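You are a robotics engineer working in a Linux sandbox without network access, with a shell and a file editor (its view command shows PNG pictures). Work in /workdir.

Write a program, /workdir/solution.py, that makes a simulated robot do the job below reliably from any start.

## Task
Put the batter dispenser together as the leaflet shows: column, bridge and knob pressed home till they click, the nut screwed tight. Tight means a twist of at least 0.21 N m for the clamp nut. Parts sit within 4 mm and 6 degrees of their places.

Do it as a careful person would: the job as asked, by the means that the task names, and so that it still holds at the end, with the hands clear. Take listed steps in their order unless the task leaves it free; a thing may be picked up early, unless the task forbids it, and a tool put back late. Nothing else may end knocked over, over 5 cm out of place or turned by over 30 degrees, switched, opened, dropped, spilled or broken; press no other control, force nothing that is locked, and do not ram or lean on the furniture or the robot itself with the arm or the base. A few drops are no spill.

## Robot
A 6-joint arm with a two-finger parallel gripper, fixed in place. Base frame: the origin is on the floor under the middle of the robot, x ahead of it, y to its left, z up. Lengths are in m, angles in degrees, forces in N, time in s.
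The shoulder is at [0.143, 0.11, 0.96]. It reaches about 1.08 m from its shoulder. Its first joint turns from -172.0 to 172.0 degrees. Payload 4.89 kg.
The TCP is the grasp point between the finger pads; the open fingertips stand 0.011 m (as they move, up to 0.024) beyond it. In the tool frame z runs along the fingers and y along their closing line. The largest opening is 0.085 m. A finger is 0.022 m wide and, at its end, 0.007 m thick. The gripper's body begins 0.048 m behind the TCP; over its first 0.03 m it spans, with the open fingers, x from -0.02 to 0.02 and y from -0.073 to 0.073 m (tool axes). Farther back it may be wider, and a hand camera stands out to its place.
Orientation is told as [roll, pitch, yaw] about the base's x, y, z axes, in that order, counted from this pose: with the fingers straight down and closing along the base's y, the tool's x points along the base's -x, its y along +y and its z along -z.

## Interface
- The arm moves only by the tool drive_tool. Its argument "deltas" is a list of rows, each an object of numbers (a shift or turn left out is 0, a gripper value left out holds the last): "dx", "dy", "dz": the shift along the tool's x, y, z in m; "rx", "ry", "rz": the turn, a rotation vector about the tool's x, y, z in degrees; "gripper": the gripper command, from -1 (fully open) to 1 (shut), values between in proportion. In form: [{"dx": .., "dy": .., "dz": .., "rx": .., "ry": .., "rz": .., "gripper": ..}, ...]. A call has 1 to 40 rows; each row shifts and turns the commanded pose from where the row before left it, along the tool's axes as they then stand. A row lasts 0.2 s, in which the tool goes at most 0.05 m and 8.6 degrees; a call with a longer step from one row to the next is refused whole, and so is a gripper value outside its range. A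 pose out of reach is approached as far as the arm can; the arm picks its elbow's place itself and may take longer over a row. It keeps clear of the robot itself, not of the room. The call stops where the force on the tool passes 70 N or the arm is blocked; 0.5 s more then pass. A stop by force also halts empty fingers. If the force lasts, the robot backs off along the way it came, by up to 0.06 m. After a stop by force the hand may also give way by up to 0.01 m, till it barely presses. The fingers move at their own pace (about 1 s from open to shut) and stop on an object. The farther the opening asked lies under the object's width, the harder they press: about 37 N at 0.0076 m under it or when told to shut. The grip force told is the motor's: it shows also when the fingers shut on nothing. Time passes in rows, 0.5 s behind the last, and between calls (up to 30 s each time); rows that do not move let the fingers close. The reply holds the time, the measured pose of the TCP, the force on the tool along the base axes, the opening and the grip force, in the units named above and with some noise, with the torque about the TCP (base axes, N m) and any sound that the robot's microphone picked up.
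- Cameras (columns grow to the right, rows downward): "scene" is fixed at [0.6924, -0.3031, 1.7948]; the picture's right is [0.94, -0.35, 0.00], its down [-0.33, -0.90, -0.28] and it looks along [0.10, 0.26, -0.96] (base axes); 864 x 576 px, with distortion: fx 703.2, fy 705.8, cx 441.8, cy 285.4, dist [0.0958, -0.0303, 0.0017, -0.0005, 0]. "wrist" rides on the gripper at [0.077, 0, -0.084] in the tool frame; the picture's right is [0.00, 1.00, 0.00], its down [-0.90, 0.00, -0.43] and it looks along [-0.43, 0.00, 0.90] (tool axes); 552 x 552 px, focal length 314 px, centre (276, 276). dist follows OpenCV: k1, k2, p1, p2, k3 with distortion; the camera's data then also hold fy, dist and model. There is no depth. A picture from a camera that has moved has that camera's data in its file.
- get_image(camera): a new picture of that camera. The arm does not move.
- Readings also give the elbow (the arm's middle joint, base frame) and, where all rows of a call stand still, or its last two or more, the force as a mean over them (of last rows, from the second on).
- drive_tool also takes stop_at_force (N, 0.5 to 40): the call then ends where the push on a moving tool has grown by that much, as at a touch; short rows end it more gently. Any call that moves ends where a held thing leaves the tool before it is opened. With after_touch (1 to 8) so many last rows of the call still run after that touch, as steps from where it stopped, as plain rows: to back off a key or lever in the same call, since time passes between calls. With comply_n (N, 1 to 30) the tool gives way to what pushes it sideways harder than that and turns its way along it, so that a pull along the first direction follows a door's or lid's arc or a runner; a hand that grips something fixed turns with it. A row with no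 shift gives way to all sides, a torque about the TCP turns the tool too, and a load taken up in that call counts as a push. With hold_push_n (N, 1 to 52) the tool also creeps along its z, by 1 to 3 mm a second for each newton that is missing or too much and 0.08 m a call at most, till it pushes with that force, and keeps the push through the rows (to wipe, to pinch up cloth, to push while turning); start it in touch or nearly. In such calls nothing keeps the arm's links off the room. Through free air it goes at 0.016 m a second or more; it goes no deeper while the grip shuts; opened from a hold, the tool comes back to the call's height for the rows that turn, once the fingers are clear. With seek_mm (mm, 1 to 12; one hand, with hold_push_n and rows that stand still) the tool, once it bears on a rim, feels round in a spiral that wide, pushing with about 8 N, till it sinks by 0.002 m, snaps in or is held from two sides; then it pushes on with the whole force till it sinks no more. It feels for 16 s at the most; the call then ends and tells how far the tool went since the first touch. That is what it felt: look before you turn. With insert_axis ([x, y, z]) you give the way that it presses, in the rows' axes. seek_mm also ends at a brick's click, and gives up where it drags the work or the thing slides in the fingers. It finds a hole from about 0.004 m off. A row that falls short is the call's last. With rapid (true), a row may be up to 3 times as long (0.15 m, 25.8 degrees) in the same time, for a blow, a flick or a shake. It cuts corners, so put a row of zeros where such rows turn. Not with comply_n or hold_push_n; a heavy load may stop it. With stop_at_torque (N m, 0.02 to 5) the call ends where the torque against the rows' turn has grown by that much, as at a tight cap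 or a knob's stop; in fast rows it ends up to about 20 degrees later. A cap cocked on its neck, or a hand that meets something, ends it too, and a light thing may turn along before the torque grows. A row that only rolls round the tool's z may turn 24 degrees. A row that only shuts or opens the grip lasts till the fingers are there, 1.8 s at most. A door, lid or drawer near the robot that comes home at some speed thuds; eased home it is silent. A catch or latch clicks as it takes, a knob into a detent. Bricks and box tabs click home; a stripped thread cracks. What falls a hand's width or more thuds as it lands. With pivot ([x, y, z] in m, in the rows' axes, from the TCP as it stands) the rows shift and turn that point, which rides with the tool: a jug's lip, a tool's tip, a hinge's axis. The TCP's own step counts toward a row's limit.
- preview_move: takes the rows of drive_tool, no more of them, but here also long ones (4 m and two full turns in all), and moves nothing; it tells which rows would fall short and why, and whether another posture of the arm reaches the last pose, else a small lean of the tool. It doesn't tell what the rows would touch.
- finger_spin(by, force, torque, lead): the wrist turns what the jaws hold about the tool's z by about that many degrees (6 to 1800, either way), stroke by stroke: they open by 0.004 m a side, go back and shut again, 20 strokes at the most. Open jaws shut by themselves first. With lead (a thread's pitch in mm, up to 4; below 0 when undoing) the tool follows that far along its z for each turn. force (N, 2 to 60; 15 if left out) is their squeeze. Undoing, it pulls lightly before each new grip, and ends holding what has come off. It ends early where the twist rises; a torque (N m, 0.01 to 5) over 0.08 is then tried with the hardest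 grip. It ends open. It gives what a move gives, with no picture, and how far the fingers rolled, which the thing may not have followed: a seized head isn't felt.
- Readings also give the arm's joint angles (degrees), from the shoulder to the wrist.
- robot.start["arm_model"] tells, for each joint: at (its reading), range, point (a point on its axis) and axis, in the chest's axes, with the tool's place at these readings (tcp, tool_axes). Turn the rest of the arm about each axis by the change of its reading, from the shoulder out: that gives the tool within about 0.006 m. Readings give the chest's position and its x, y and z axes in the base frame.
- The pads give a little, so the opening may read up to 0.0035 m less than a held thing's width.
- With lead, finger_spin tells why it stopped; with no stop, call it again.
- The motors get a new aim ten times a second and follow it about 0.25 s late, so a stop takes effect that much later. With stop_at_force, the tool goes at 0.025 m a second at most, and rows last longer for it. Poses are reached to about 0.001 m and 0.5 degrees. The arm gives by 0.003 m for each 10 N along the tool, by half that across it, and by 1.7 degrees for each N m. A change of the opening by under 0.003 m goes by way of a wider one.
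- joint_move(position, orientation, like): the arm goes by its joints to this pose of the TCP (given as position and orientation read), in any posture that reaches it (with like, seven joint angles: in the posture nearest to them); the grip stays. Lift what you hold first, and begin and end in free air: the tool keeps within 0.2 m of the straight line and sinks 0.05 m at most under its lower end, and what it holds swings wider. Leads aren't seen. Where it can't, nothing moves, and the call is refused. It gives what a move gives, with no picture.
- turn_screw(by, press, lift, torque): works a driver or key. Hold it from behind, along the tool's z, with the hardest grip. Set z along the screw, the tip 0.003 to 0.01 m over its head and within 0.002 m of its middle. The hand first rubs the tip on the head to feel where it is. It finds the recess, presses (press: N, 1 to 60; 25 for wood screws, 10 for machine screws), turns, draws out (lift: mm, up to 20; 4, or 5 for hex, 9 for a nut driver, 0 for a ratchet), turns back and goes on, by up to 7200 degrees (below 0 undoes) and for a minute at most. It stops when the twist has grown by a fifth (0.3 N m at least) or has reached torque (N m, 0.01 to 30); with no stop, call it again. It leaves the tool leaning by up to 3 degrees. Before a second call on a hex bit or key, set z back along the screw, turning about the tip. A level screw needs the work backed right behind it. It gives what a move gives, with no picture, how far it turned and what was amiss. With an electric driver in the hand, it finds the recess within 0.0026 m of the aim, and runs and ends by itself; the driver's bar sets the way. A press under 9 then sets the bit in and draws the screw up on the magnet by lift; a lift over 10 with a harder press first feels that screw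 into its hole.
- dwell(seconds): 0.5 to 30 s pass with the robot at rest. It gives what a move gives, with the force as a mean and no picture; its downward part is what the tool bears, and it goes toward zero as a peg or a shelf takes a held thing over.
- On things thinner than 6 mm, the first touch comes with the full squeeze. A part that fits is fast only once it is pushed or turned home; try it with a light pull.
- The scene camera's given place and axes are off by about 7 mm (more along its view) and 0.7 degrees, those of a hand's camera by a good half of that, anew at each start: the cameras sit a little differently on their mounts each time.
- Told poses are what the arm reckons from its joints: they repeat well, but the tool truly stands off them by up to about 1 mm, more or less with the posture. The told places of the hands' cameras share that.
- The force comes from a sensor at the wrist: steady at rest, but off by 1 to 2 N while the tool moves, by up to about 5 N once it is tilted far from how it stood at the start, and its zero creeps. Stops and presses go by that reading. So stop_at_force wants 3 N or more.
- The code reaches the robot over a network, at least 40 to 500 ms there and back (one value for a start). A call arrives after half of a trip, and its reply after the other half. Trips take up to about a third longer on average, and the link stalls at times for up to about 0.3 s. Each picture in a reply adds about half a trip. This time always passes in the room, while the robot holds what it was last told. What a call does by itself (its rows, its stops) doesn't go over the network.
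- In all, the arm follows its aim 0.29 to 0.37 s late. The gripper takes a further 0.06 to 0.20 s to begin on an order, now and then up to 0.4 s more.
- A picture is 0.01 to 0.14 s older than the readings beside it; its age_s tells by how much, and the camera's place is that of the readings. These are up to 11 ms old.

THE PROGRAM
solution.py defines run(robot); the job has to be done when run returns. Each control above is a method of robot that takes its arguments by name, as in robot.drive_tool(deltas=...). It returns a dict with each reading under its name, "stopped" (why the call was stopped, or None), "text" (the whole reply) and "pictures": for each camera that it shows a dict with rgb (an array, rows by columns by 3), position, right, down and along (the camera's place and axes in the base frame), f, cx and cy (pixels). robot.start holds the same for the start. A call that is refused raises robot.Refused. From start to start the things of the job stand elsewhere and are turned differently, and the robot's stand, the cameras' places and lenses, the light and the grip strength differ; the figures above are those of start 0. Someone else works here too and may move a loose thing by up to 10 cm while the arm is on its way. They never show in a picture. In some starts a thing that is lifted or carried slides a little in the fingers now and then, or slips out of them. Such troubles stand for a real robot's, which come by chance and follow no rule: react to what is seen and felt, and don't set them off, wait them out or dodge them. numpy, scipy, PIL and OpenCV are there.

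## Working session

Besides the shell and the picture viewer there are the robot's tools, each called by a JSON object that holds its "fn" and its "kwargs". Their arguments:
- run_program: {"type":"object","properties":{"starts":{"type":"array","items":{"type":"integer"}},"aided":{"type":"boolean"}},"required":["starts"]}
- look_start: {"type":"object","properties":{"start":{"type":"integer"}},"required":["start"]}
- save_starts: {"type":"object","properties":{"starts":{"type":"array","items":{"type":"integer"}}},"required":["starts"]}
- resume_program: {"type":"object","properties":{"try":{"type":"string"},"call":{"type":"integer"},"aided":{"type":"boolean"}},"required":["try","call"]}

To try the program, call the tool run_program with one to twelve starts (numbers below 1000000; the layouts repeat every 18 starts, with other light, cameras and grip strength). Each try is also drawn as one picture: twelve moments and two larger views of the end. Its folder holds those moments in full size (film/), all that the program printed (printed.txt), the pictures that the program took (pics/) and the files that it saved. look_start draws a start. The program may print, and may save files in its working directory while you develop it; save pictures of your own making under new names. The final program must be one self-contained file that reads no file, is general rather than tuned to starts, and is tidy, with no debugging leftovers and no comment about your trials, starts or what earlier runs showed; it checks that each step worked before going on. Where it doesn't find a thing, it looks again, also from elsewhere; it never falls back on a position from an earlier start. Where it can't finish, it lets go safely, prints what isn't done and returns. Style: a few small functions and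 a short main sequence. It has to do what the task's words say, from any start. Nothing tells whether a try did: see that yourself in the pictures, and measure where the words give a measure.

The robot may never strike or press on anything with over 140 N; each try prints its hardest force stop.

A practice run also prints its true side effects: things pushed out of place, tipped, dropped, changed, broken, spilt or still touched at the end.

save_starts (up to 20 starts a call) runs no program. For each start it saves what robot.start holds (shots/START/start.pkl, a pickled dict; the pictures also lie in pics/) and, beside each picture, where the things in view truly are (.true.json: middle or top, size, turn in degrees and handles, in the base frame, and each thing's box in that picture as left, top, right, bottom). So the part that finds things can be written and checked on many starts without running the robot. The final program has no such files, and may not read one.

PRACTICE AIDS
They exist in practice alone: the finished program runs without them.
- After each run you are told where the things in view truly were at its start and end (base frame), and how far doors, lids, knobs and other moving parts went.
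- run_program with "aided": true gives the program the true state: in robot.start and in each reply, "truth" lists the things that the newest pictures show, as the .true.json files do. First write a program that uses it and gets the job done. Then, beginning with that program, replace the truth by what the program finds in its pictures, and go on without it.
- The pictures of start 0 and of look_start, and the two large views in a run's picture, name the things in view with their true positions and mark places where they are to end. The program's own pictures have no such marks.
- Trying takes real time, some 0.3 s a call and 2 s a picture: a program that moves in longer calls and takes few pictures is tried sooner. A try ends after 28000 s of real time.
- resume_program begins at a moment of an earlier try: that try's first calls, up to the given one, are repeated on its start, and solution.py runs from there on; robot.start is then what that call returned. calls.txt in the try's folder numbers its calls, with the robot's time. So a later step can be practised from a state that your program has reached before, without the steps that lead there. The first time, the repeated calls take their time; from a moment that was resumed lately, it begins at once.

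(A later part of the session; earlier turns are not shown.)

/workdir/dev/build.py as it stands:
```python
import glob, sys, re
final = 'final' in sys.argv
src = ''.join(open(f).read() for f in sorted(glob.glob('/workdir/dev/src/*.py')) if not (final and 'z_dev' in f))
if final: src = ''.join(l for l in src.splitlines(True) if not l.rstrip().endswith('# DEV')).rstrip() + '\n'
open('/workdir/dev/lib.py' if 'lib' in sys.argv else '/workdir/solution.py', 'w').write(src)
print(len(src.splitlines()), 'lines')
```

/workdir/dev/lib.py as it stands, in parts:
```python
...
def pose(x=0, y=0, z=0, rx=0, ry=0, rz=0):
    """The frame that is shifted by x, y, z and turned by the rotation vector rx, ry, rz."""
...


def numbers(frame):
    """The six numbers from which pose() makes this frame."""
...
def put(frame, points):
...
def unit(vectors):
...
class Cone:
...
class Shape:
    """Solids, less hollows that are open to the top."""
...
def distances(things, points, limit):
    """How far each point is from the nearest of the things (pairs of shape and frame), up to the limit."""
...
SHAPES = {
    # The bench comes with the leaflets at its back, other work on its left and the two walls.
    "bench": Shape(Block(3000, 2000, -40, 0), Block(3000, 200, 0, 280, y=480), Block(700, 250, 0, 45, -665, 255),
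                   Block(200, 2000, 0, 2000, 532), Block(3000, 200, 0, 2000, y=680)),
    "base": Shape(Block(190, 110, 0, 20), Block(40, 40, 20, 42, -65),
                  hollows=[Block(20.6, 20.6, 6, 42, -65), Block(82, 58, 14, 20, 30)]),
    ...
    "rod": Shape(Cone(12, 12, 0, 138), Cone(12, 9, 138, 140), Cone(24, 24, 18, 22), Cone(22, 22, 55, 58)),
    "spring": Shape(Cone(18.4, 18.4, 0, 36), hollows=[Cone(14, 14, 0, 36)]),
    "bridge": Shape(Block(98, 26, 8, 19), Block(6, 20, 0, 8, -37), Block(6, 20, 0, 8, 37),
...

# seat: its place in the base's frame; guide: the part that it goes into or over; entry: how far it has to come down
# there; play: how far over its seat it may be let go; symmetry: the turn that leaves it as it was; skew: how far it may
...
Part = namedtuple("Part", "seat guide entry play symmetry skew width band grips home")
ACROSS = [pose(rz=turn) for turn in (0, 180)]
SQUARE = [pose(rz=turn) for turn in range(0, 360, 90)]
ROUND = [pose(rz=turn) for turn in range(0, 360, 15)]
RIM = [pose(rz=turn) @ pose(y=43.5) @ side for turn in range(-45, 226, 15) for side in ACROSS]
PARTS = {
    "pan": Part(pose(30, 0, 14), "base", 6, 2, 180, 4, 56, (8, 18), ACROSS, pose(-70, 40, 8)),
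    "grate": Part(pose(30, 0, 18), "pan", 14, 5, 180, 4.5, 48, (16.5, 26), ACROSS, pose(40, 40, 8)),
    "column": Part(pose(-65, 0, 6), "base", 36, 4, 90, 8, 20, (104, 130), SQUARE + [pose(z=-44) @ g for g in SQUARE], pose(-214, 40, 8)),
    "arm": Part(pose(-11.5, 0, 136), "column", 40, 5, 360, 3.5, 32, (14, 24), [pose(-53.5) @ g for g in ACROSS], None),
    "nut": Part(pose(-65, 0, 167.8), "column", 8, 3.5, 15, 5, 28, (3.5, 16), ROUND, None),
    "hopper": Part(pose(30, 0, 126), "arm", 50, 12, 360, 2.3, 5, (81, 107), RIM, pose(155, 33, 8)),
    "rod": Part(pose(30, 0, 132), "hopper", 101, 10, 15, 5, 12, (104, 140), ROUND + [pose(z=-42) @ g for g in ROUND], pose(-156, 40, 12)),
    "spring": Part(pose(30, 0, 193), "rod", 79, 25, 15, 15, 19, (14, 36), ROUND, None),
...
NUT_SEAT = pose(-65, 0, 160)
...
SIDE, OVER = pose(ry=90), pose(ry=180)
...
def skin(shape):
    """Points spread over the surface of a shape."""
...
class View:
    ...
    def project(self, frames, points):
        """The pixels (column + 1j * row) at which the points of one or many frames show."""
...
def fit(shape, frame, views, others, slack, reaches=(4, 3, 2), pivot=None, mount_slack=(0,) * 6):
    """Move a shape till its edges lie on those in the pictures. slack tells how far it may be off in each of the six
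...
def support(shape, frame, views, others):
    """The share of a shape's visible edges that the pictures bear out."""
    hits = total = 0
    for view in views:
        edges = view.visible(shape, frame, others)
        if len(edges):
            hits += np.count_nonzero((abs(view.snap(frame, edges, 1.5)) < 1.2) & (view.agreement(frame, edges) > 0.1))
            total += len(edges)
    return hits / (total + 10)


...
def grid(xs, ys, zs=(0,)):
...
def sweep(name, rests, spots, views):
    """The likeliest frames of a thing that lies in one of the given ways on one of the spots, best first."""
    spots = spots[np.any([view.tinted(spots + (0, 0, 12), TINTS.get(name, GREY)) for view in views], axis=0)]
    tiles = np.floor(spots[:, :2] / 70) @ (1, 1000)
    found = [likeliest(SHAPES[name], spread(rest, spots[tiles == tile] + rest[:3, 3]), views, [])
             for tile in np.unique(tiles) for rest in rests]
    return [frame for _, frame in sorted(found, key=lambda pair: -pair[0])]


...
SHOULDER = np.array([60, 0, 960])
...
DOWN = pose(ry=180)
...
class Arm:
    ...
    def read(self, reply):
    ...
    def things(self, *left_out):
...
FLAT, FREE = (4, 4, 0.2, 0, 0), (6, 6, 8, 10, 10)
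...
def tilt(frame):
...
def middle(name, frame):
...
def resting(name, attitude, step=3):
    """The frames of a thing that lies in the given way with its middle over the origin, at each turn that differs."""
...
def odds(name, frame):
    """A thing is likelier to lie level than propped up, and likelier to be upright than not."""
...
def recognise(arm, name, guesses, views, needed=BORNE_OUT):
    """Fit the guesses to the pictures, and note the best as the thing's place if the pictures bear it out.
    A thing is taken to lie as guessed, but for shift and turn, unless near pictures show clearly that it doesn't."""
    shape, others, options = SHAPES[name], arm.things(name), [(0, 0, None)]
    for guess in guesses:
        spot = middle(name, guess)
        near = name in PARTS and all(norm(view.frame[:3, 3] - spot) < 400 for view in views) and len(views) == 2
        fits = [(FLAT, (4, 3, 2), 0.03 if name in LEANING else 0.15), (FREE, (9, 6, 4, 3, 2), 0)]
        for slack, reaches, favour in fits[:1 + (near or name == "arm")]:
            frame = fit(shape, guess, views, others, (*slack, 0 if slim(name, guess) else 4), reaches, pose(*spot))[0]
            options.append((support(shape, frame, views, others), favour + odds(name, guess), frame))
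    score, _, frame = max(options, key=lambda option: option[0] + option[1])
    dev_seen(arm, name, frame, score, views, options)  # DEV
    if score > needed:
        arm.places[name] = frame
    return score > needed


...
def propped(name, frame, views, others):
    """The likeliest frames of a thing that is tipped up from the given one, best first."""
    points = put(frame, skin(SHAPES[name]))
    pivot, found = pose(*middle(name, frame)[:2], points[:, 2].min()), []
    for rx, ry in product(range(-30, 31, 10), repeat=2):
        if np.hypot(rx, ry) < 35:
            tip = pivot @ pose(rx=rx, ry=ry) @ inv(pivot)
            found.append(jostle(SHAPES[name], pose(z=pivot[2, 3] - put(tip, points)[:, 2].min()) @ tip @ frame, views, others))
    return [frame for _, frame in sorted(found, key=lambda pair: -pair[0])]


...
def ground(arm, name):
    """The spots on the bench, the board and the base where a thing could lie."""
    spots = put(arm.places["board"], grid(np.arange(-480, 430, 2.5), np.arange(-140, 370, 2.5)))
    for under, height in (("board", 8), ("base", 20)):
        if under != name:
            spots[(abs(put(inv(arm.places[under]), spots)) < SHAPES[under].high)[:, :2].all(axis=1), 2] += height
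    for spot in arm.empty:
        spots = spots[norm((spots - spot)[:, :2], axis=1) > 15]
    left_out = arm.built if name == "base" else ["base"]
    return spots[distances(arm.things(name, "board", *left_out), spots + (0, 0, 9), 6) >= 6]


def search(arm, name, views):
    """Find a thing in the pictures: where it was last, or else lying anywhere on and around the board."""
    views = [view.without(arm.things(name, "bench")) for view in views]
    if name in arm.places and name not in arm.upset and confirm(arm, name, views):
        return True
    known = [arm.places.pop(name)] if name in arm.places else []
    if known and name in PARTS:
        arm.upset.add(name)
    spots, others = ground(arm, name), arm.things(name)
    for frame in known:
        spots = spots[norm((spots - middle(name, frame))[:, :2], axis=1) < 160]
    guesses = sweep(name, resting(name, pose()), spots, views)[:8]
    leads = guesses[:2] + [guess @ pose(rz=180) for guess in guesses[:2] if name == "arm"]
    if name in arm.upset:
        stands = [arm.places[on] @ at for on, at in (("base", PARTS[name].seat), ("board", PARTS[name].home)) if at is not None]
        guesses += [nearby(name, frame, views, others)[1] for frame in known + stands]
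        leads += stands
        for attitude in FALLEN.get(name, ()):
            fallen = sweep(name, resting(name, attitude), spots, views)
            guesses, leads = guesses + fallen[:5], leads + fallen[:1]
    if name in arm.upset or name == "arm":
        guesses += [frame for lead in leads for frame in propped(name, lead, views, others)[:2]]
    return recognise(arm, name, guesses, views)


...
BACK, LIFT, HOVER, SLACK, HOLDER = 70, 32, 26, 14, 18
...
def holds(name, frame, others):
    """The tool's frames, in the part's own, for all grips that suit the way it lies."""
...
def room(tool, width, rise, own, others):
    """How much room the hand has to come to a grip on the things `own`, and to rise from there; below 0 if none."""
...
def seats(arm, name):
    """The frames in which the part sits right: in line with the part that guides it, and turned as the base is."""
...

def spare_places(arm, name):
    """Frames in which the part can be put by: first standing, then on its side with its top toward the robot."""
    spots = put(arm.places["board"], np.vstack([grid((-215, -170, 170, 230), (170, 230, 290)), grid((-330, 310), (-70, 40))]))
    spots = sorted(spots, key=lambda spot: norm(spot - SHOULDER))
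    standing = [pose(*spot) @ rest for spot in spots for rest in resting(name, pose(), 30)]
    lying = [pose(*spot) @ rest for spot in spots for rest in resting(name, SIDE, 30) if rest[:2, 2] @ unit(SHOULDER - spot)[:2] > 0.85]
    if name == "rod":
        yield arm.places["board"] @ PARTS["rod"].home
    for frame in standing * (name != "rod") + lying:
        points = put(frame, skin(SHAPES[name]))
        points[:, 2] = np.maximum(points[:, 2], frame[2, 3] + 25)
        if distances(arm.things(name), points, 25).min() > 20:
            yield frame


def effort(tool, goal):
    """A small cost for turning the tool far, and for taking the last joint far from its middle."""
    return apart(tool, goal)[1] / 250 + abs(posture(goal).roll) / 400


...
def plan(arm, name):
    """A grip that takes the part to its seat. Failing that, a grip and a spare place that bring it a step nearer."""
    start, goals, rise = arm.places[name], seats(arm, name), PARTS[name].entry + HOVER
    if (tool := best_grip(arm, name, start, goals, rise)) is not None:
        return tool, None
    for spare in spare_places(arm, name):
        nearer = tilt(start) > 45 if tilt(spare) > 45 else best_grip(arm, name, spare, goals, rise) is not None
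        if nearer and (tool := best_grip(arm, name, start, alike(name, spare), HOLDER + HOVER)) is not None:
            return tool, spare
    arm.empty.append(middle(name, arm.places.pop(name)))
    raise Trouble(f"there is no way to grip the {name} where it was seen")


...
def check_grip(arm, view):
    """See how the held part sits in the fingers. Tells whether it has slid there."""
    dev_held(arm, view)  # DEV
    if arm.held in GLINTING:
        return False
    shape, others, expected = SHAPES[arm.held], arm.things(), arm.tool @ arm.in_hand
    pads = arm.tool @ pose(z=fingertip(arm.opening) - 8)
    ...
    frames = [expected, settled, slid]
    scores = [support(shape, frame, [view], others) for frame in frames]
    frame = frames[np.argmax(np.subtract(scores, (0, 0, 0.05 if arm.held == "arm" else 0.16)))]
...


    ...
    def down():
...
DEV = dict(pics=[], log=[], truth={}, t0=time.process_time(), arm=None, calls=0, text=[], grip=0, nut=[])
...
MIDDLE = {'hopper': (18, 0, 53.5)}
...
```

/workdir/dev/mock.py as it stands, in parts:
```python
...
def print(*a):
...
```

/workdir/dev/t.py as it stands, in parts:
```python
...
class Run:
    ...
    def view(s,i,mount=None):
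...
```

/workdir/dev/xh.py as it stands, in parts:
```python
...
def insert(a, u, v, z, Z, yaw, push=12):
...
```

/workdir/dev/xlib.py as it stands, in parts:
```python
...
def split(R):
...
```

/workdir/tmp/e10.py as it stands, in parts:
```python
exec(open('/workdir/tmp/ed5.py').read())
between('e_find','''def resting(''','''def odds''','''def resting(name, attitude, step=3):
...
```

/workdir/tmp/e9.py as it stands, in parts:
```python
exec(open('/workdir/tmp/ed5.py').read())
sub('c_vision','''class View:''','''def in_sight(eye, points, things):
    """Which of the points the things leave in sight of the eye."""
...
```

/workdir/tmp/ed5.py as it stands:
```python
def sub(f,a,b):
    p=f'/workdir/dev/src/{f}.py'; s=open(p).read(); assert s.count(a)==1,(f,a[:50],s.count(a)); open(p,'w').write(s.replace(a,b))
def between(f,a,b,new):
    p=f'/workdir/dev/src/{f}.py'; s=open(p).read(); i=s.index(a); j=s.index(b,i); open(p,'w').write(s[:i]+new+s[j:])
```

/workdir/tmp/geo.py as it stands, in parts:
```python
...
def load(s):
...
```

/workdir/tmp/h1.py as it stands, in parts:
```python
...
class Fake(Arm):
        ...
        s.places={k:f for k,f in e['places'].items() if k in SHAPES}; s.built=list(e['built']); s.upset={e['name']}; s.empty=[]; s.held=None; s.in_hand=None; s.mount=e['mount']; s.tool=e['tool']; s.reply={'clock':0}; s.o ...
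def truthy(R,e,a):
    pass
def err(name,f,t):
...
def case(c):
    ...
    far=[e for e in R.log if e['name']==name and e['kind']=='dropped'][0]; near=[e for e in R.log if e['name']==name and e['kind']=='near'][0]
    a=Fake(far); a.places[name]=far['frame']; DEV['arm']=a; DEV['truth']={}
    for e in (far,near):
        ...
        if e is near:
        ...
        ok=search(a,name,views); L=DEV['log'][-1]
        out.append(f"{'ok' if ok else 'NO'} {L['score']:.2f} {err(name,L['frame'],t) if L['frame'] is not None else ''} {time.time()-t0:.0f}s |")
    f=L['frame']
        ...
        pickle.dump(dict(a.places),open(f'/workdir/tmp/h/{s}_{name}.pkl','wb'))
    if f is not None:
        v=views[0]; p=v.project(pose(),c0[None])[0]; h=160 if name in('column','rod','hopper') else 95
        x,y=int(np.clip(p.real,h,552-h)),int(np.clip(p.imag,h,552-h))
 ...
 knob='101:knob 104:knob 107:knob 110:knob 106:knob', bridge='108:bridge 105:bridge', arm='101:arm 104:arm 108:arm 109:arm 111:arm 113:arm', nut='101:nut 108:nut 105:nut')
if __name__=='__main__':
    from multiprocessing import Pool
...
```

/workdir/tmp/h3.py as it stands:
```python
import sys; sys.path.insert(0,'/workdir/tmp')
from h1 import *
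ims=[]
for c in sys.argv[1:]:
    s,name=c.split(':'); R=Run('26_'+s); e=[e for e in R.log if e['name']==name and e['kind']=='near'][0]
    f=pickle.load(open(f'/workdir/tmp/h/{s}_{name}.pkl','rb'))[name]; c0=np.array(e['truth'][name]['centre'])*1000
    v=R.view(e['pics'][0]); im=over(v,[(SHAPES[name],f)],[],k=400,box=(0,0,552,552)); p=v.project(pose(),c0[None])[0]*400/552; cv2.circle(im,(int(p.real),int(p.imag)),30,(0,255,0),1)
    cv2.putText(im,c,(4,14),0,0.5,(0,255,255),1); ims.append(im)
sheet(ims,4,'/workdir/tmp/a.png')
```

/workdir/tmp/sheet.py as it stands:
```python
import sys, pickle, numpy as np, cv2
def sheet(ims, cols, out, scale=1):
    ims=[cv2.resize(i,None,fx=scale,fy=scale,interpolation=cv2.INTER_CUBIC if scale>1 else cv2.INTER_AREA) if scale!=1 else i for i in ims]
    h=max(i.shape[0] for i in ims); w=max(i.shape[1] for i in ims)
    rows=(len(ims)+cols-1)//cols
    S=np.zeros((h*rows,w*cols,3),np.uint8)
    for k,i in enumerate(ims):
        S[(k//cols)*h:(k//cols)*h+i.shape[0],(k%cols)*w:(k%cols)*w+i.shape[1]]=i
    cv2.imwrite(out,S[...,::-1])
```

View /workdir/tmp/a.png

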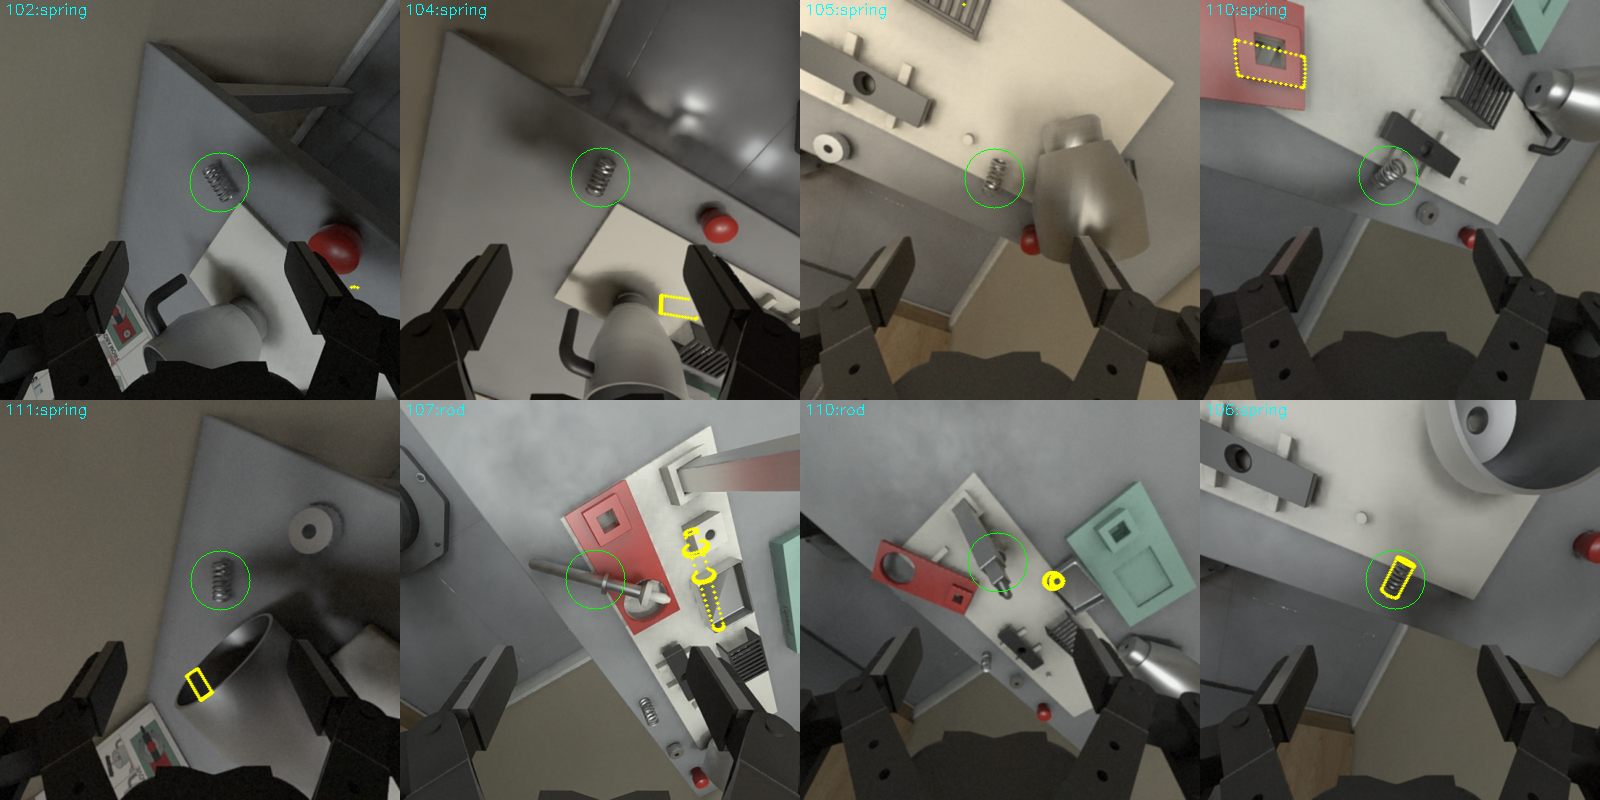

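```bash
cd /workdir; cat tmp/h1b.txt; pgrep -f h1.py | wc -l
python - <<'E'
import sys; sys.path.insert(0,'/workdir/dev')
from t import *
R=Run('26_110'); e=[e for e in R.log if e['name']=='spring' and e['kind']=='near'][0]
print(list(e['places'])); print({k:(t['yaw'],t['tilt']) for k,t in e['truth'].items()})
E
```

```text
104:column ok 0.67 d10 t27/25 19s | ok 0.69 d3 t26/25 25s |
105:column ok 0.66 d2 t7/7 20s | ok 0.70 d1 t7/7 25s |
110:column ok 0.56 d176 t13/28 19s | (reset) ok 0.65 d0 t29/28 25s |
109:column ok 0.55 d1 t0/0 24s | ok 0.74 d1 t1/0 24s |
101:column ok 0.72 d2 t0/0 20s | ok 0.79 d1 t0/0 23s |
106:column ok 0.76 d4 t1/0 18s | ok 0.74 d1 t0/0 24s |
102:pan ok 0.87 d1 t12/15 32s | ok 0.75 d0 t18/15 30s |
110:pan ok 0.74 d5 t31/12 30s | ok 0.74 d2 t9/12 31s |
111:pan ok 0.71 d1 t36/36 35s | ok 0.63 d1 t34/36 31s |
104:pan ok 0.82 d1 t0/0 26s | ok 0.77 d1 t0/0 31s |
108:pan ok 0.75 d2 t0/0 32s | ok 0.83 d2 t1/0 32s |
113:pan ok 0.82 d1 t180/0 40s | ok 0.80 d2 t1/0 32s |
102:grate ok 0.68 d1 t180/180 106s | ok 0.78 d1 t180/180 67s |
103:grate ok 0.67 d23 t4/180 76s | ok 0.66 d1 t180/180 72s |
105:grate ok 0.67 d0 t180/180 103s | ok 0.71 d0 t180/180 71s |
108:grate ok 0.78 d2 t16/18 71s | ok 0.74 d2 t17/18 68s |
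3
['base', 'bench', 'board', 'pan', 'grate', 'column', 'hopper', 'bridge', 'arm', 'knob', 'nut', 'spring', 'xcolumn', 'rod', 'xrod']
{'bridge': (-45.0, 0), 'knob': (157.0, 0), 'board': (-45.0, 0), 'pan': (-42.0, 12), 'grate': (-41.0, 0), 'column': (-49.0, 28), 'arm': (158.0, 0), 'nut': (-44.0, 0), 'hopper': (-111.0, 71), 'rod': (-45.0, 9), 'spring': (99.0, 45)}
```

```bash
cd /workdir; pkill -f h1.py; sleep 1; pkill -f h1.py; cat > tmp/e11.py <<'E'
exec(open('/workdir/tmp/ed5.py').read())
sub('e_find','''    return [frame for _, frame in sorted(found, key=lambda pair: -pair[0])]
''','''    best = [frame for _, frame in sorted(found, key=lambda pair: -pair[0])[:3]]
    return [fit(SHAPES[name], frame, views, others, (*FREE, 4), pivot=pose(*middle(name, frame)))[0] for frame in best]
''')
sub('e_find','"""The likeliest frames of a thing that is tipped up from the given one, best first."""','"""The few likeliest frames of a thing that is tipped up from the given one."""')
sub('e_find','''    for spot in arm.empty:
        spots = spots[norm((spots - spot)[:, :2], axis=1) > 15]
''','')
between('e_find','''    spots, others = ground(arm, name), arm''','''    guesses = sweep(''','''    spots, others = ground(arm, name), arm.things(name)

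    def possible(points):
        near = [norm((points - middle(name, frame))[..., :2], axis=-1) < 160 for frame in known]
        return np.all([points[..., 2] > 0] + near + [norm((points - spot)[..., :2], axis=-1) > 15 for spot in arm.empty], axis=0)

    spots = spots[possible(spots)]
''')
sub('e_find','''if at is not None]
''','''if at is not None]
        stands = [frame for frame in stands if possible(middle(name, frame))]
''')
sub('e_find','propped(name, lead, views, others)[:2]]','propped(name, lead, views, others)]')
E
python tmp/e11.py; python dev/build.py lib
python - <<'E'
s=open('/workdir/tmp/h1.py').read()
s=s.replace('''def truthy(R,e,a):
    pass''','''def truthy(s,e,a):
    for k,t in e['truth'].items():
        if k in PARTS and k!=e['name']:
            c=np.array(t['centre'])*1000; mid=np.array(MIDDLE.get(k,SHAPES[k].middle)); p=f'/workdir/tmp/h/good_{s}_{k}.pkl'
            if k in a.places and norm(put(a.places[k],mid)-c)<2.5 and abs(tilt(a.places[k])-t['tilt'])<3: continue
            if os.path.exists(p): a.places[k]=pickle.load(open(p,'rb'))
            elif t['tilt']<12: a.places[k]=pose(*c,rz=t['yaw'])@pose(*-mid)
            else: a.places[k]=pose(*c,rz=t['yaw'])@pose(ry=t['tilt'])@pose(*-mid)''')
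s=s.replace("a=Fake(far); ","a=Fake(far); truthy(s,near,a); ")
s=s.replace("    if f is not None:\n","    if ok and norm(put(f,np.array(MIDDLE.get(name,SHAPES[name].middle)))-c0)<4 and abs(tilt(f)-t['tilt'])<5: pickle.dump(f,open(f'/workdir/tmp/h/good_{s}_{name}.pkl','wb'))\n    if f is not None:\n")
open('/workdir/tmp/h1.py','w').write(s)
import sys; sys.path.insert(0,'/workdir/tmp')
from h1 import *
for p in glob.glob('/workdir/tmp/h/1*.pkl'):
    s,name=os.path.basename(p)[:-4].split('_'); R=Run('26_'+s); t=[e for e in R.log if e['name']==name and e['kind']=='near'][0]['truth'][name]; f=pickle.load(open(p,'rb'))[name]
    if norm(put(f,np.array(MIDDLE.get(name,SHAPES[name].middle)))-np.array(t['centre'])*1000)<4 and abs(tilt(f)-t['tilt'])<5: pickle.dump(f,open(f'/workdir/tmp/h/good_{s}_{name}.pkl','wb'))
E
ls tmp/h | grep -c good; timeout 560 python tmp/h1.py 110:column 111:hopper 107:hopper spring knob rod
```

```text
1390 lines
29
110:column ok 0.67 d5 t28/28 18s | ok 0.63 d0 t29/28 23s |
111:hopper ok 0.59 d3 t71/71 106s | ok 0.70 d3 t71/71 67s |
107:hopper ok 0.69 d3 t71/71 101s | ok 0.74 d3 t71/71 71s |
102:spring ok 0.61 d1 t90/90 15s | ok 0.60 d136 t91/90 10s |
104:spring ok 0.56 d1 t90/90 12s | ok 0.56 d136 t42/90 10s |
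105:spring ok 0.52 d112 t23/89 13s | (reset) ok 0.68 d105 t87/89 12s |
106:spring ok 0.43 d107 t0/70 12s | (reset) ok 0.57 d8 t27/70 10s |
108:spring ok 0.65 d2 t90/90 11s | ok 0.57 d2 t90/90 11s |
110:spring ok 0.63 d99 t92/45 7s | (reset) ok 0.57 d16 t33/45 12s |
111:spring ok 0.48 d82 t90/90 11s | (reset) ok 0.60 d53 t53/90 8s |
113:spring ok 0.67 d1 t90/89 11s | ok 0.65 d142 t5/89 11s |
103:spring ok 0.68 d1 t0/0 15s | ok 0.67 d1 t0/0 12s |
101:knob ok 0.88 d0 t180/180 9s | ok 0.93 d1 t180/180 14s |
104:knob ok 0.77 d16 t11/90 13s | ok 0.81 d1 t90/90 15s |
107:knob ok 0.63 d1 t90/90 14s | ok 0.79 d0 t90/90 14s |
110:knob ok 0.47 d2 t0/76 14s | ok 0.78 d1 t75/76 13s |
106:knob ok 0.89 d1 t0/0 13s | ok 0.88 d1 t0/0 14s |
101:rod ok 0.46 d51 t25/82 26s | ok 0.60 d8 t93/82 28s |
107:rod NO 0.40 d144 t93/117 30s | (reset) NO 0.40 d141 t25/117 24s |
110:rod NO 0.00 d1036 t0/9 0s | (reset) ok 0.58 d15 t5/9 26s |
106:rod ok 0.67 d5 t0/0 28s | ok 0.68 d1 t0/0 27s |
```

```bash
cd /workdir; cat > tmp/d2.py <<'E'
import sys; sys.path.insert(0,'/workdir/tmp')
from h1 import *
ims=[]
for s,k in (('104','near'),('108','near'),('102','near'),('103','near'),('104','dropped'),('111','dropped')):
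    R=Run('26_'+s); e=[e for e in R.log if e['name']=='spring' and e['kind']==k][0]; c=np.array(e['truth']['spring']['centre'])*1000
    v=R.view(e['pics'][-1]); p=v.project(pose(),c[None])[0]; d=norm(v.frame[:3,3]-c); h=int(26*314/d); x,y=int(p.real),int(p.imag)
    rgb=cv2.imdecode(R.pics[e['pics'][-1]]['rgb'],1)
    ims.append(cv2.resize((255*(rgb[y-h:y+h,x-h:x+h]/255)**.75).astype(np.uint8),(330,330),interpolation=cv2.INTER_CUBIC))
sheet(ims,3,'/workdir/tmp/a.png')
E
python tmp/d2.py
```

```text
(no output)
```

View /workdir/tmp/a.png

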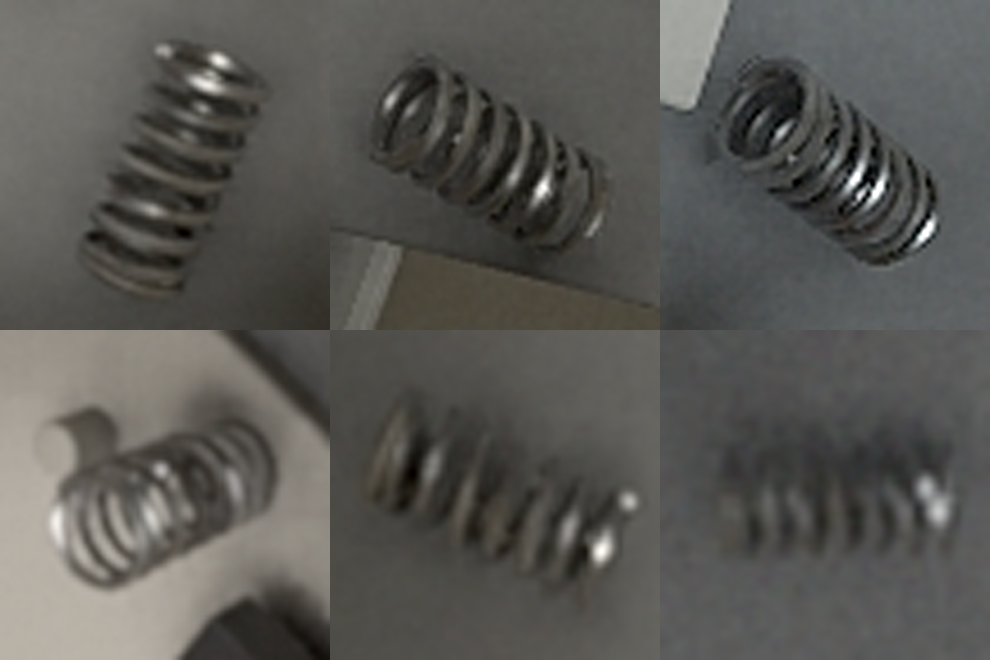

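```bash
cd /workdir; cat > tmp/r1.py <<'E'
# regression: r1.py name runs... -> search() on logged near looks and first surveys
import sys; sys.path.insert(0,'/workdir/tmp')
from h1 import *
def case(x):
    d,name=x; R=Run(d); out=[d]
    es=[e for e in R.log if e['kind']=='seen' and e['name']==name and name in e['truth']]
    es=[e for i,e in enumerate(es) if i==0 or e['pics']!=es[i-1]['pics']]
    for e in es:
        if e['upset']: continue
        a=Fake(e); a.upset=set(); DEV['arm']=a; DEV['truth']={}; t0=time.time()
        ok=search(a,name,[R.view(i) for i in e['pics']]); L=DEV['log'][-1]; t=e['truth'][name]
        out.append(f"[{len(e['pics'])}] {e['score']:.2f} {err(name,e['frame'],t)} > {'' if ok else 'NO '}{L['score']:.2f} {err(name,L['frame'],t)}"+(f' {time.time()-t0:.0f}s' if time.time()-t0>8 else '')+' |')
    return ' '.join(out).replace(' t0/0','')
if __name__=='__main__':
    from multiprocessing import Pool
    ds=[f"{int(os.path.basename(d)[:3])}_{d.split('start')[1]}" for r in sys.argv[2:] for d in sorted(glob.glob(f'/workdir/runs/{int(r):03d}_*'))]
    with Pool(2) as p:
        for o in p.imap(case,[(d,sys.argv[1]) for d in ds]): print(o,flush=True)
E
cat > tmp/e12.py <<'E'
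exec(open('/workdir/tmp/ed5.py').read())
sub('b_parts','"spring": Shape(Cone(18.4, 18.4, 0, 36), hollows=[Cone(14, 14, 0, 36)]),','''"spring": Shape(Cone(16, 16, 0, 36), *(Cone(18.4, 18.4, z, z + 2.4) for z in np.linspace(0, 33.6, 7)),
                    hollows=[Cone(14, 14, 0, 36)]),''')
E
python tmp/e12.py; python dev/build.py lib; timeout 280 python tmp/h1.py spring; timeout 280 python tmp/r1.py spring 24
```

```text
1391 lines
102:spring ok 0.58 d12 t42/90 29s | ok 0.62 d1 t95/90 23s |
104:spring ok 0.56 d11 t17/90 31s | ok 0.60 d133 t47/90 26s |
105:spring ok 0.67 d113 t17/89 26s | (reset) ok 0.72 d101 t29/89 29s |
106:spring ok 0.56 d11 t7/70 30s | ok 0.60 d11 t16/70 24s |
108:spring ok 0.72 d27 t28/90 25s | ok 0.53 d2 t90/90 22s |
110:spring ok 0.60 d110 t20/45 26s | (reset) ok 0.59 d165 t36/45 22s |
111:spring ok 0.61 d95 t23/90 24s | (reset) ok 0.76 d53 t49/90 19s |
113:spring ok 0.58 d13 t39/89 27s | ok 0.88 d152 t40/89 22s |
103:spring ok 0.63 d1 t0/0 36s | ok 0.65 d1 t0/0 28s |
24_19 [10] 0.73 d1 > 0.62 d3 | [2] 0.58 d1 > 0.59 d1 | [2] 0.48 d1 > 0.57 d1 |
24_21 [10] 0.43 d2 > 0.41 d708 | [2] 0.55 d1 > 0.44 d1 | [2] 0.36 d1 > 0.45 d3 |
24_22 [10] 0.76 d1 > 0.73 d1 | [2] 0.70 d1 > 0.66 d1 | [2] 0.33 d2 > 0.52 d1 |
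24_25 [10] 0.60 d1 > 0.64 d1 | [2] 0.63 d1 > 0.57 d1 | [2] 0.62 d2 > 0.58 d2 |
24_26 [10] 0.57 d3 > 0.67 d2 |
24_27 [10] 0.55 d4 > 0.60 d3 | [2] 0.65 d2 > 0.58 d2 | [2] 0.48 d2 > 0.60 d2 |
24_28 [10] 0.71 d1 > 0.65 d1 | [2] 0.63 d1 > 0.62 d2 | [2] 0.51 d2 > 0.56 d2 |
24_31 [10] 0.71 d2 > 0.74 d2 | [2] 0.75 d1 > 0.69 d2 | [2] 0.58 d4 t2/0 > 0.61 d2 |
24_34 [10] 0.61 d3 > 0.68 d2 | [2] 0.68 d1 > 0.59 d1 | [2] 0.65 d1 > 0.52 d6 |
24_35 [10] 0.76 d0 > 0.70 d2 | [2] 0.71 d1 > 0.66 d1 | [2] 0.47 d0 > 0.59 d1 |
24_36 [10] 0.60 d1 > 0.56 d1 | [2] 0.51 d1 > 0.51 d2 | [2] 0.35 d5 > 0.51 d8 |
24_47 [10] 0.55 d2 > 0.60 d3 | [2] 0.71 d1 > 0.57 d1 | [2] 0.48 d2 > 0.56 d1 |
```

```bash
cd /workdir; cat > tmp/e13.py <<'E'
exec(open('/workdir/tmp/ed5.py').read())
sub('b_parts','''"spring": Shape(Cone(16, 16, 0, 36), *(Cone(18.4, 18.4, z, z + 2.4) for z in np.linspace(0, 33.6, 7)),
                    hollows=[Cone(14, 14, 0, 36)]),''','"spring": Shape(Cone(18.4, 18.4, 0, 36), hollows=[Cone(14, 14, 0, 36)]),')
sub('c_vision','''that the pictures bear out."""
    hits = total = 0''','''that the pictures bear out, and how much that share weighs."""
    hits, total = 0, 10''')
sub('c_vision','return hits / (total + 10)','return hits / total, 0.15 * np.log(total)')
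sub('e_find','''            options.append((support(shape, frame, views, others), favour + odds(name, guess), frame))''','''            score, weight = support(shape, frame, views, others)
            options.append((score, weight + favour + odds(name, guess), frame))''')
sub('g_job','scores = [support(shape, frame, [view], others) for','scores = [support(shape, frame, [view], others)[0] for')
E
python tmp/e13.py; python dev/build.py lib; timeout 400 python tmp/h1.py spring 110:knob 104:knob 101:rod 107:rod 110:rod
```

```text
1391 lines
102:spring ok 0.61 d1 t90/90 11s | ok 0.52 d1 t90/90 8s |
104:spring ok 0.56 d1 t90/90 11s | ok 0.52 d1 t90/90 8s |
105:spring ok 0.43 d11 t0/89 11s | ok 0.51 d1 t90/89 10s |
106:spring ok 0.50 d15 t6/70 10s | ok 0.57 d8 t27/70 9s |
108:spring ok 0.65 d2 t90/90 9s | ok 0.57 d2 t90/90 9s |
110:spring ok 0.63 d99 t92/45 6s | (reset) ok 0.57 d16 t33/45 10s |
111:spring ok 0.45 d159 t41/90 10s | (reset) ok 0.60 d53 t53/90 7s |
113:spring ok 0.67 d1 t90/89 10s | ok 0.53 d1 t90/89 9s |
103:spring ok 0.68 d1 t0/0 14s | ok 0.67 d1 t0/0 11s |
110:knob ok 0.47 d2 t0/76 12s | ok 0.78 d1 t75/76 13s |
104:knob ok 0.77 d16 t11/90 12s | ok 0.81 d1 t90/90 13s |
101:rod ok 0.43 d42 t24/82 25s | ok 0.63 d3 t87/82 23s |
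107:rod ok 0.45 d145 t84/117 27s | (reset) NO 0.40 d141 t25/117 21s |
110:rod NO 0.00 d1036 t0/9 0s | (reset) ok 0.58 d2 t9/9 22s |
```

```bash
cd /workdir; timeout 570 python tmp/r1.py arm 24 | cut -c1-200
```

```text
24_19 [10] 0.87 d1 > 0.87 d1 16s | [2] 0.88 d1 > 0.88 d1 | [2] 0.89 d0 t1/2 > 0.89 d0 t1/2 | [2] 0.88 d1 > 0.89 d1 |
24_21 [10] 0.76 d1 t2/0 > 0.76 d1 t1/0 25s | [2] 0.77 d1 > 0.77 d1 | [2] 0.83 d2 t2/2 > 0.83 d2 t2/2 | [2] 0.77 d1 > 0.80 d1 |
24_22 [10] 0.90 d1 t12/11 > 0.91 d2 t11/11 25s | [2] 0.90 d0 t11/11 > 0.87 d1 t12/11 | [2] 0.90 d1 t2/2 > 0.90 d1 t2/2 | [2] 0.88 d1 > 0.90 d1 |
24_25 [10] 0.92 d1 t9/9 > 0.92 d1 t9/9 17s | [2] 0.89 d1 t9/9 > 0.89 d1 t9/9 | [2] 0.89 d1 t2/2 > 0.89 d1 t2/2 | [2] 0.88 d1 > 0.88 d1 |
24_26 [10] 0.81 d1 t28/28 > 0.81 d1 t29/28 26s |
24_27 [10] 0.90 d2 t10/11 > 0.89 d2 t11/11 16s | [2] 0.86 d2 t10/11 > 0.86 d2 t10/11 | [2] 0.91 d2 t1/2 > 0.91 d2 t1/2 | [2] 0.88 d2 > 0.92 d2 | [2] 0.83 d2 > 0.86 d2 |
24_28 [10] 0.71 d1 > 0.71 d1 58s | [2] 0.84 d1 > 0.84 d1 | [2] 0.86 d1 > 0.86 d1 | [2] 0.85 d2 t2/2 > 0.85 d2 t2/2 | [2] 0.84 d1 > 0.87 d1 |
24_31 [10] 0.89 d2 t5/4 > 0.84 d6 t0/4 15s | [2] 0.90 d1 t3/4 > 0.90 d1 t3/4 | [2] 0.90 d1 t1/2 > 0.90 d1 t1/2 | [2] 0.88 d1 > 0.90 d1 |
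24_34 [10] 0.87 d4 t0/3 > 0.87 d4 t0/3 16s | [2] 0.91 d2 t3/3 > 0.91 d2 t3/3 | [2] 0.90 d1 t1/2 > 0.90 d1 t1/2 | [2] 0.85 d2 > 0.86 d2 |
24_35 [10] 0.76 d2 t1/0 > 0.76 d2 t2/0 32s | [2] 0.89 d1 t1/0 > 0.89 d1 t1/0 | [2] 0.88 d1 t1/2 > 0.88 d1 t1/2 | [2] 0.87 d1 > 0.88 d1 |
24_36 [10] 0.74 d1 t10/10 > 0.74 d1 t10/10 30s | [2] 0.82 d1 t10/9 > 0.82 d1 t10/9 | [2] 0.83 d2 t2/2 > 0.83 d2 t2/2 | [2] 0.82 d1 > 0.82 d2 |
24_47 [10] 0.75 d1 t9/9 > 0.71 d2 t7/9 17s | [2] 0.86 d1 t9/9 > 0.86 d1 t9/9 | [2] 0.86 d2 t2/2 > 0.86 d2 t2/2 | [2] 0.85 d1 > 0.88 d1 |
```

```bash
cd /workdir; cat > tmp/p2.py <<'E'
# plan feasibility on the dropped frames
import sys; sys.path.insert(0,'/workdir/tmp')
from h1 import *
def setup(c):
    s,name=c.split(':'); R=Run('26_'+s); e0=[e for e in R.log if e['kind']=='dropped'][0]; a=Fake(e0); a.upset={name}
    a.tool=[e for e in R.log if e['name']==name and e['kind']=='near'][0]['tool']
    for k in PARTS:
        if k==name: break
        a.places[k]=a.places['base']@(NUT_SEAT if k=='nut' else PARTS[k].seat); a.built.append(k)
    a.places[name]=pickle.load(open(f'/workdir/tmp/h/good_{s}_{name}.pkl','rb')); DEV['arm']=a
    return a,name
def case(c):
    a,name=setup(c); out=[c,f'r{norm(a.places[name][:2,3]-SHOULDER[:2]):.0f}']; t0=time.time()
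    for _ in range(4):
        out.append(f't{tilt(a.places[name]):.0f}')
        try: tool,spare=plan(a,name)
        except Trouble: out.append('NO GRIP'); break
        out.append(f'lean{tilt(a.places[name]@tool@DOWN):.0f}')
        if spare is None: out.append(f'-> seat lean{tilt(seats(a,name)[0]@tool@DOWN):.0f}'); break
        a.places[name]=spare
    return ' '.join(out)+f' {time.time()-t0:.0f}s'
if __name__=='__main__':
    from multiprocessing import Pool
    cs=sys.argv[1:] or sorted([':'.join(os.path.basename(p)[5:-4].split('_')) for p in glob.glob('/workdir/tmp/h/good_*')],key=lambda c:c[4:])
    with Pool(2) as p:
        for o in p.imap(case,cs): print(o,flush=True)
E
timeout 570 python tmp/p2.py
```

```text
101:column r681 t0 lean0 -> seat lean0 0s
109:column r675 t1 lean1 -> seat lean0 0s
110:column r596 t29 lean7 -> seat lean35 0s
104:column r593 t26 lean26 -> seat lean0 0s
106:column r529 t0 lean0 -> seat lean0 0s
105:column r596 t7 lean7 -> seat lean0 0s
103:grate r828 t180 NO GRIP 15s
108:grate r762 t17 lean17 -> seat lean0 0s
105:grate r778 t180 NO GRIP 29s
102:grate r757 t180 NO GRIP 14s
104:hopper r813 t0 lean0 -> seat lean0 0s
101:hopper r873 t71 lean57 t0 lean14 -> seat lean14 5s
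102:hopper r848 t0 lean0 -> seat lean0 0s
110:hopper r879 t70 NO GRIP 117s
110:knob r814 t75 lean19 -> seat lean56 1s
101:knob r1013 t180 lean44 t90 lean34 -> seat lean56 36s
107:knob r915 t90 lean37 -> seat lean56 0s
106:knob r886 t0 lean0 -> seat lean0 0s
104:knob r696 t90 lean35 -> seat lean56 1s
104:pan r790 t0 lean0 -> seat lean0 0s
113:pan r550 t1 lean1 -> seat lean0 0s
110:pan r759 t9 lean9 -> seat lean0 0s
108:pan r650 t1 lean1 -> seat lean0 0s
102:pan r780 t18 lean20 -> seat lean7 0s
111:pan r825 t34 NO GRIP 8s
106:rod r564 t0 lean0 -> seat lean0 1s
110:rod r633 t9 lean5 -> seat lean14 1s
101:rod r699 t87 lean31 -> seat lean56 1s
108:spring r712 t90 lean34 t0 lean0 -> seat lean0 2s
113:spring r681 t90 lean34 t0 lean0 -> seat lean0 3s
105:spring r794 t90 lean34 t0 lean7 -> seat lean7 3s
102:spring r900 t90 lean55 -> seat lean35 1s
103:spring r774 t0 lean14 -> seat lean14 1s
104:spring r830 t90 lean1 t90 lean34 t0 lean7 -> seat lean7 24s
```

```bash
cd /workdir; cat > tmp/p3.py <<'E'
import sys; sys.path.insert(0,'/workdir/tmp')
from p2 import *
for c in sys.argv[1:]:
    a,name=setup(c); f=a.places[name]; oth=a.things(name); H=list(holds(name,f,oth))
    print(c,numbers(inv(a.places['board'])@f),len(H),[(round(tilt(f@h@DOWN)),round(room(f@h,PARTS[name].width,LIFT,[(SHAPES[name],f)],oth),1)) for h in H][:40])
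E
python tmp/p3.py 103:grate 105:grate 102:grate 111:pan | sed 's/np.float64//g' | cut -c1-600
```

```text
103:grate [  32.94   77.15   34.34 -180.00    1.10    0.00] 34 [(2, -1), (33, -1), (30, -1), (5, -1), (58, -1), (40, -1), (23, -1), (12, -1), (51, -1), (47, -1), (16, -1), (19, -1), (44, -1), (54, -1), (9, -1), (26, -1), (37, -1), (2, -1), (37, -1), (26, -1), (9, -1), (54, -1), (44, -1), (19, -1), (16, -1), (47, -1), (51, -1), (12, -1), (23, -1), (40, -1), (58, -1), (5, -1), (30, -1), (33, -1)]
105:grate [ 36.89  48.15  34.29 179.97   3.50  -0.00] 34 [(2, -1), (33, -1), (30, -1), (5, (12.0)), (58, -1), (40, -1), (23, -1), (12, (12.0)), (51, -1), (47, -1), (16, -1), (19, (12.0)), (44, -1), (54, -1), (9, -1), (26, (12.0)), (37, -1), (2, (12.0)), (37, -1), (26, (12.0)), (9, (3.7)), (54, -1), (44, -1), (19, (12.0)), (16, -1), (47, -1), (51, -1), (12, (12.0)), (23, -1), (40, -1), (58, -1), (5, (12.0)), (30, -1), (33, -1)]
102:grate [ 39.93  20.51  34.61 179.98   2.36  -0.00] 16 [(30, -1), (58, -1), (40, -1), (51, -1), (47, -1), (44, -1), (54, -1), (37, -1), (37, -1), (54, -1), (44, -1), (47, -1), (51, -1), (40, -1), (58, -1), (30, -1)]
111:pan [  -8.86  115.51   16.60    0.20   52.88 -171.65] 34 [(34, -1), (48, -1), (43, -1), (35, -1), (62, -1), (52, -1), (39, -1), (37, -1), (57, -1), (57, -1), (37, -1), (40, -1), (52, -1), (63, -1), (35, -1), (43, -1), (47, -1), (34, -1), (47, -1), (43, -1), (35, -1), (63, -1), (52, -1), (40, -1), (37, -1), (57, -1), (57, -1), (37, -1), (39, -1), (52, -1), (62, -1), (35, -1), (43, -1), (48, -1)]
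```

```bash
cd /workdir; cat > tmp/e14.py <<'E'
exec(open('/workdir/tmp/ed5.py').read())
sub('b_parts','''PARTS = {
    "pan": Part(pose(30, 0, 14), "base", 6, 2, 180, 4, 56, (8, 18), ACROSS,''','''PARTS = {
    "pan": Part(pose(30, 0, 14), "base", 6, 2, 180, 4, 56, (8, 18), or_lower(ACROSS, 8),''')
sub('b_parts','(16.5, 26), ACROSS,','(16.5, 26), or_lower(ACROSS, 14),')
sub('b_parts','SQUARE + [pose(z=-44) @ g for g in SQUARE]','or_lower(SQUARE, 44)')
sub('b_parts','ROUND + [pose(z=-42) @ g for g in ROUND]','or_lower(ROUND, 42)')
sub('b_parts','''# seat: its place''','''
def or_lower(grips, by):
    return grips + [pose(z=-by) @ grip for grip in grips]


# seat: its place''')
between('f_plan','def spare_places','def effort','''def spare_places(arm, name):
    """Frames in which the part can be put by: first standing, then on its side with its top toward the robot, then upside down."""
    spots = put(arm.places["board"], np.vstack([grid((-215, -170, 170, 230), (170, 230, 290)), grid((-330, 310), (-70, 40))]))
    if name == "rod":
        yield arm.places["board"] @ PARTS["rod"].home
    for attitude in [pose()] * (name != "rod") + [way for way in (SIDE, OVER) if name not in ("arm", "hopper")]:
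        rests = resting(name, attitude, 30)
        for spot in sorted(spots, key=lambda spot: norm(spot - SHOULDER)):
            for frame in pose(*spot) @ rests:
                points = put(frame, skin(SHAPES[name]))
                points[:, 2] = np.maximum(points[:, 2], spot[2] + 25)
                in_line = tilt(frame) < 45 or (frame @ inv(attitude))[:2, 0] @ unit(SHOULDER - spot)[:2] > 0.85
                if in_line and distances(arm.things(name), points, 25).min() > 20:
                    yield frame


''')
sub('f_plan','nearer = tilt(start) > 45 if tilt(spare) > 45','nearer = tilt(start) > tilt(spare) - 45 if tilt(spare) > 45')
E
python tmp/e14.py; python dev/build.py lib; timeout 560 python tmp/p2.py 103:grate 105:grate 102:grate 108:grate 104:pan 102:pan 101:knob 108:spring 101:rod
```

```text
1397 lines
103:grate r828 t180 lean19 t180 lean47 t90 lean55 -> seat lean35 61s
105:grate r778 t180 lean12 t180 lean40 t90 lean55 -> seat lean35 83s
102:grate r757 t180 lean40 t90 lean55 -> seat lean35 37s
108:grate r762 t17 lean17 -> seat lean0 0s
104:pan r790 t0 lean0 -> seat lean0 0s
102:pan r780 t18 lean20 -> seat lean7 0s
101:knob r1013 t180 lean44 t90 lean34 -> seat lean56 36s
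108:spring r712 t90 lean34 t0 lean0 -> seat lean0 2s
101:rod r699 t87 lean31 -> seat lean56 1s
```

```bash
cd /workdir; python - <<'E'
import glob,re,collections
S=collections.defaultdict(list)
for f in sorted(glob.glob('runs/02[14]_*/log.txt')):
    L=open(f).read().split('\n'); placed=set()
    for i,l in enumerate(L):
        w=l.split()
        if len(w)>5 and w[3]=='touch': placed.add(w[4])
        if len(w)>5 and w[3]=='seen' and (w[4] in placed or w[4]=='base'): S[w[4]].append(float(w[5]))
for k,v in S.items(): print(k,len(v),sorted(v)[:8])
E
```

```text
base 138 [0.57, 0.59, 0.62, 0.64, 0.67, 0.7, 0.7, 0.71]
pan 52 [0.36, 0.7, 0.71, 0.72, 0.74, 0.74, 0.74, 0.75]
grate 24 [0.66, 0.71, 0.71, 0.72, 0.72, 0.72, 0.73, 0.75]
column 73 [0.52, 0.59, 0.59, 0.6, 0.6, 0.61, 0.61, 0.61]
arm 50 [0.72, 0.77, 0.82, 0.82, 0.83, 0.83, 0.83, 0.84]
nut 22 [0.67, 0.68, 0.68, 0.68, 0.7, 0.71, 0.72, 0.72]
hopper 48 [0.5, 0.52, 0.53, 0.55, 0.55, 0.56, 0.56, 0.56]
rod 93 [0.54, 0.55, 0.56, 0.58, 0.58, 0.59, 0.59, 0.6]
spring 23 [0.33, 0.35, 0.36, 0.41, 0.41, 0.47, 0.47, 0.47]
bridge 22 [0.45, 0.58, 0.59, 0.61, 0.62, 0.63, 0.64, 0.65]
knob 22 [0.69, 0.77, 0.8, 0.81, 0.81, 0.81, 0.83, 0.83]
```

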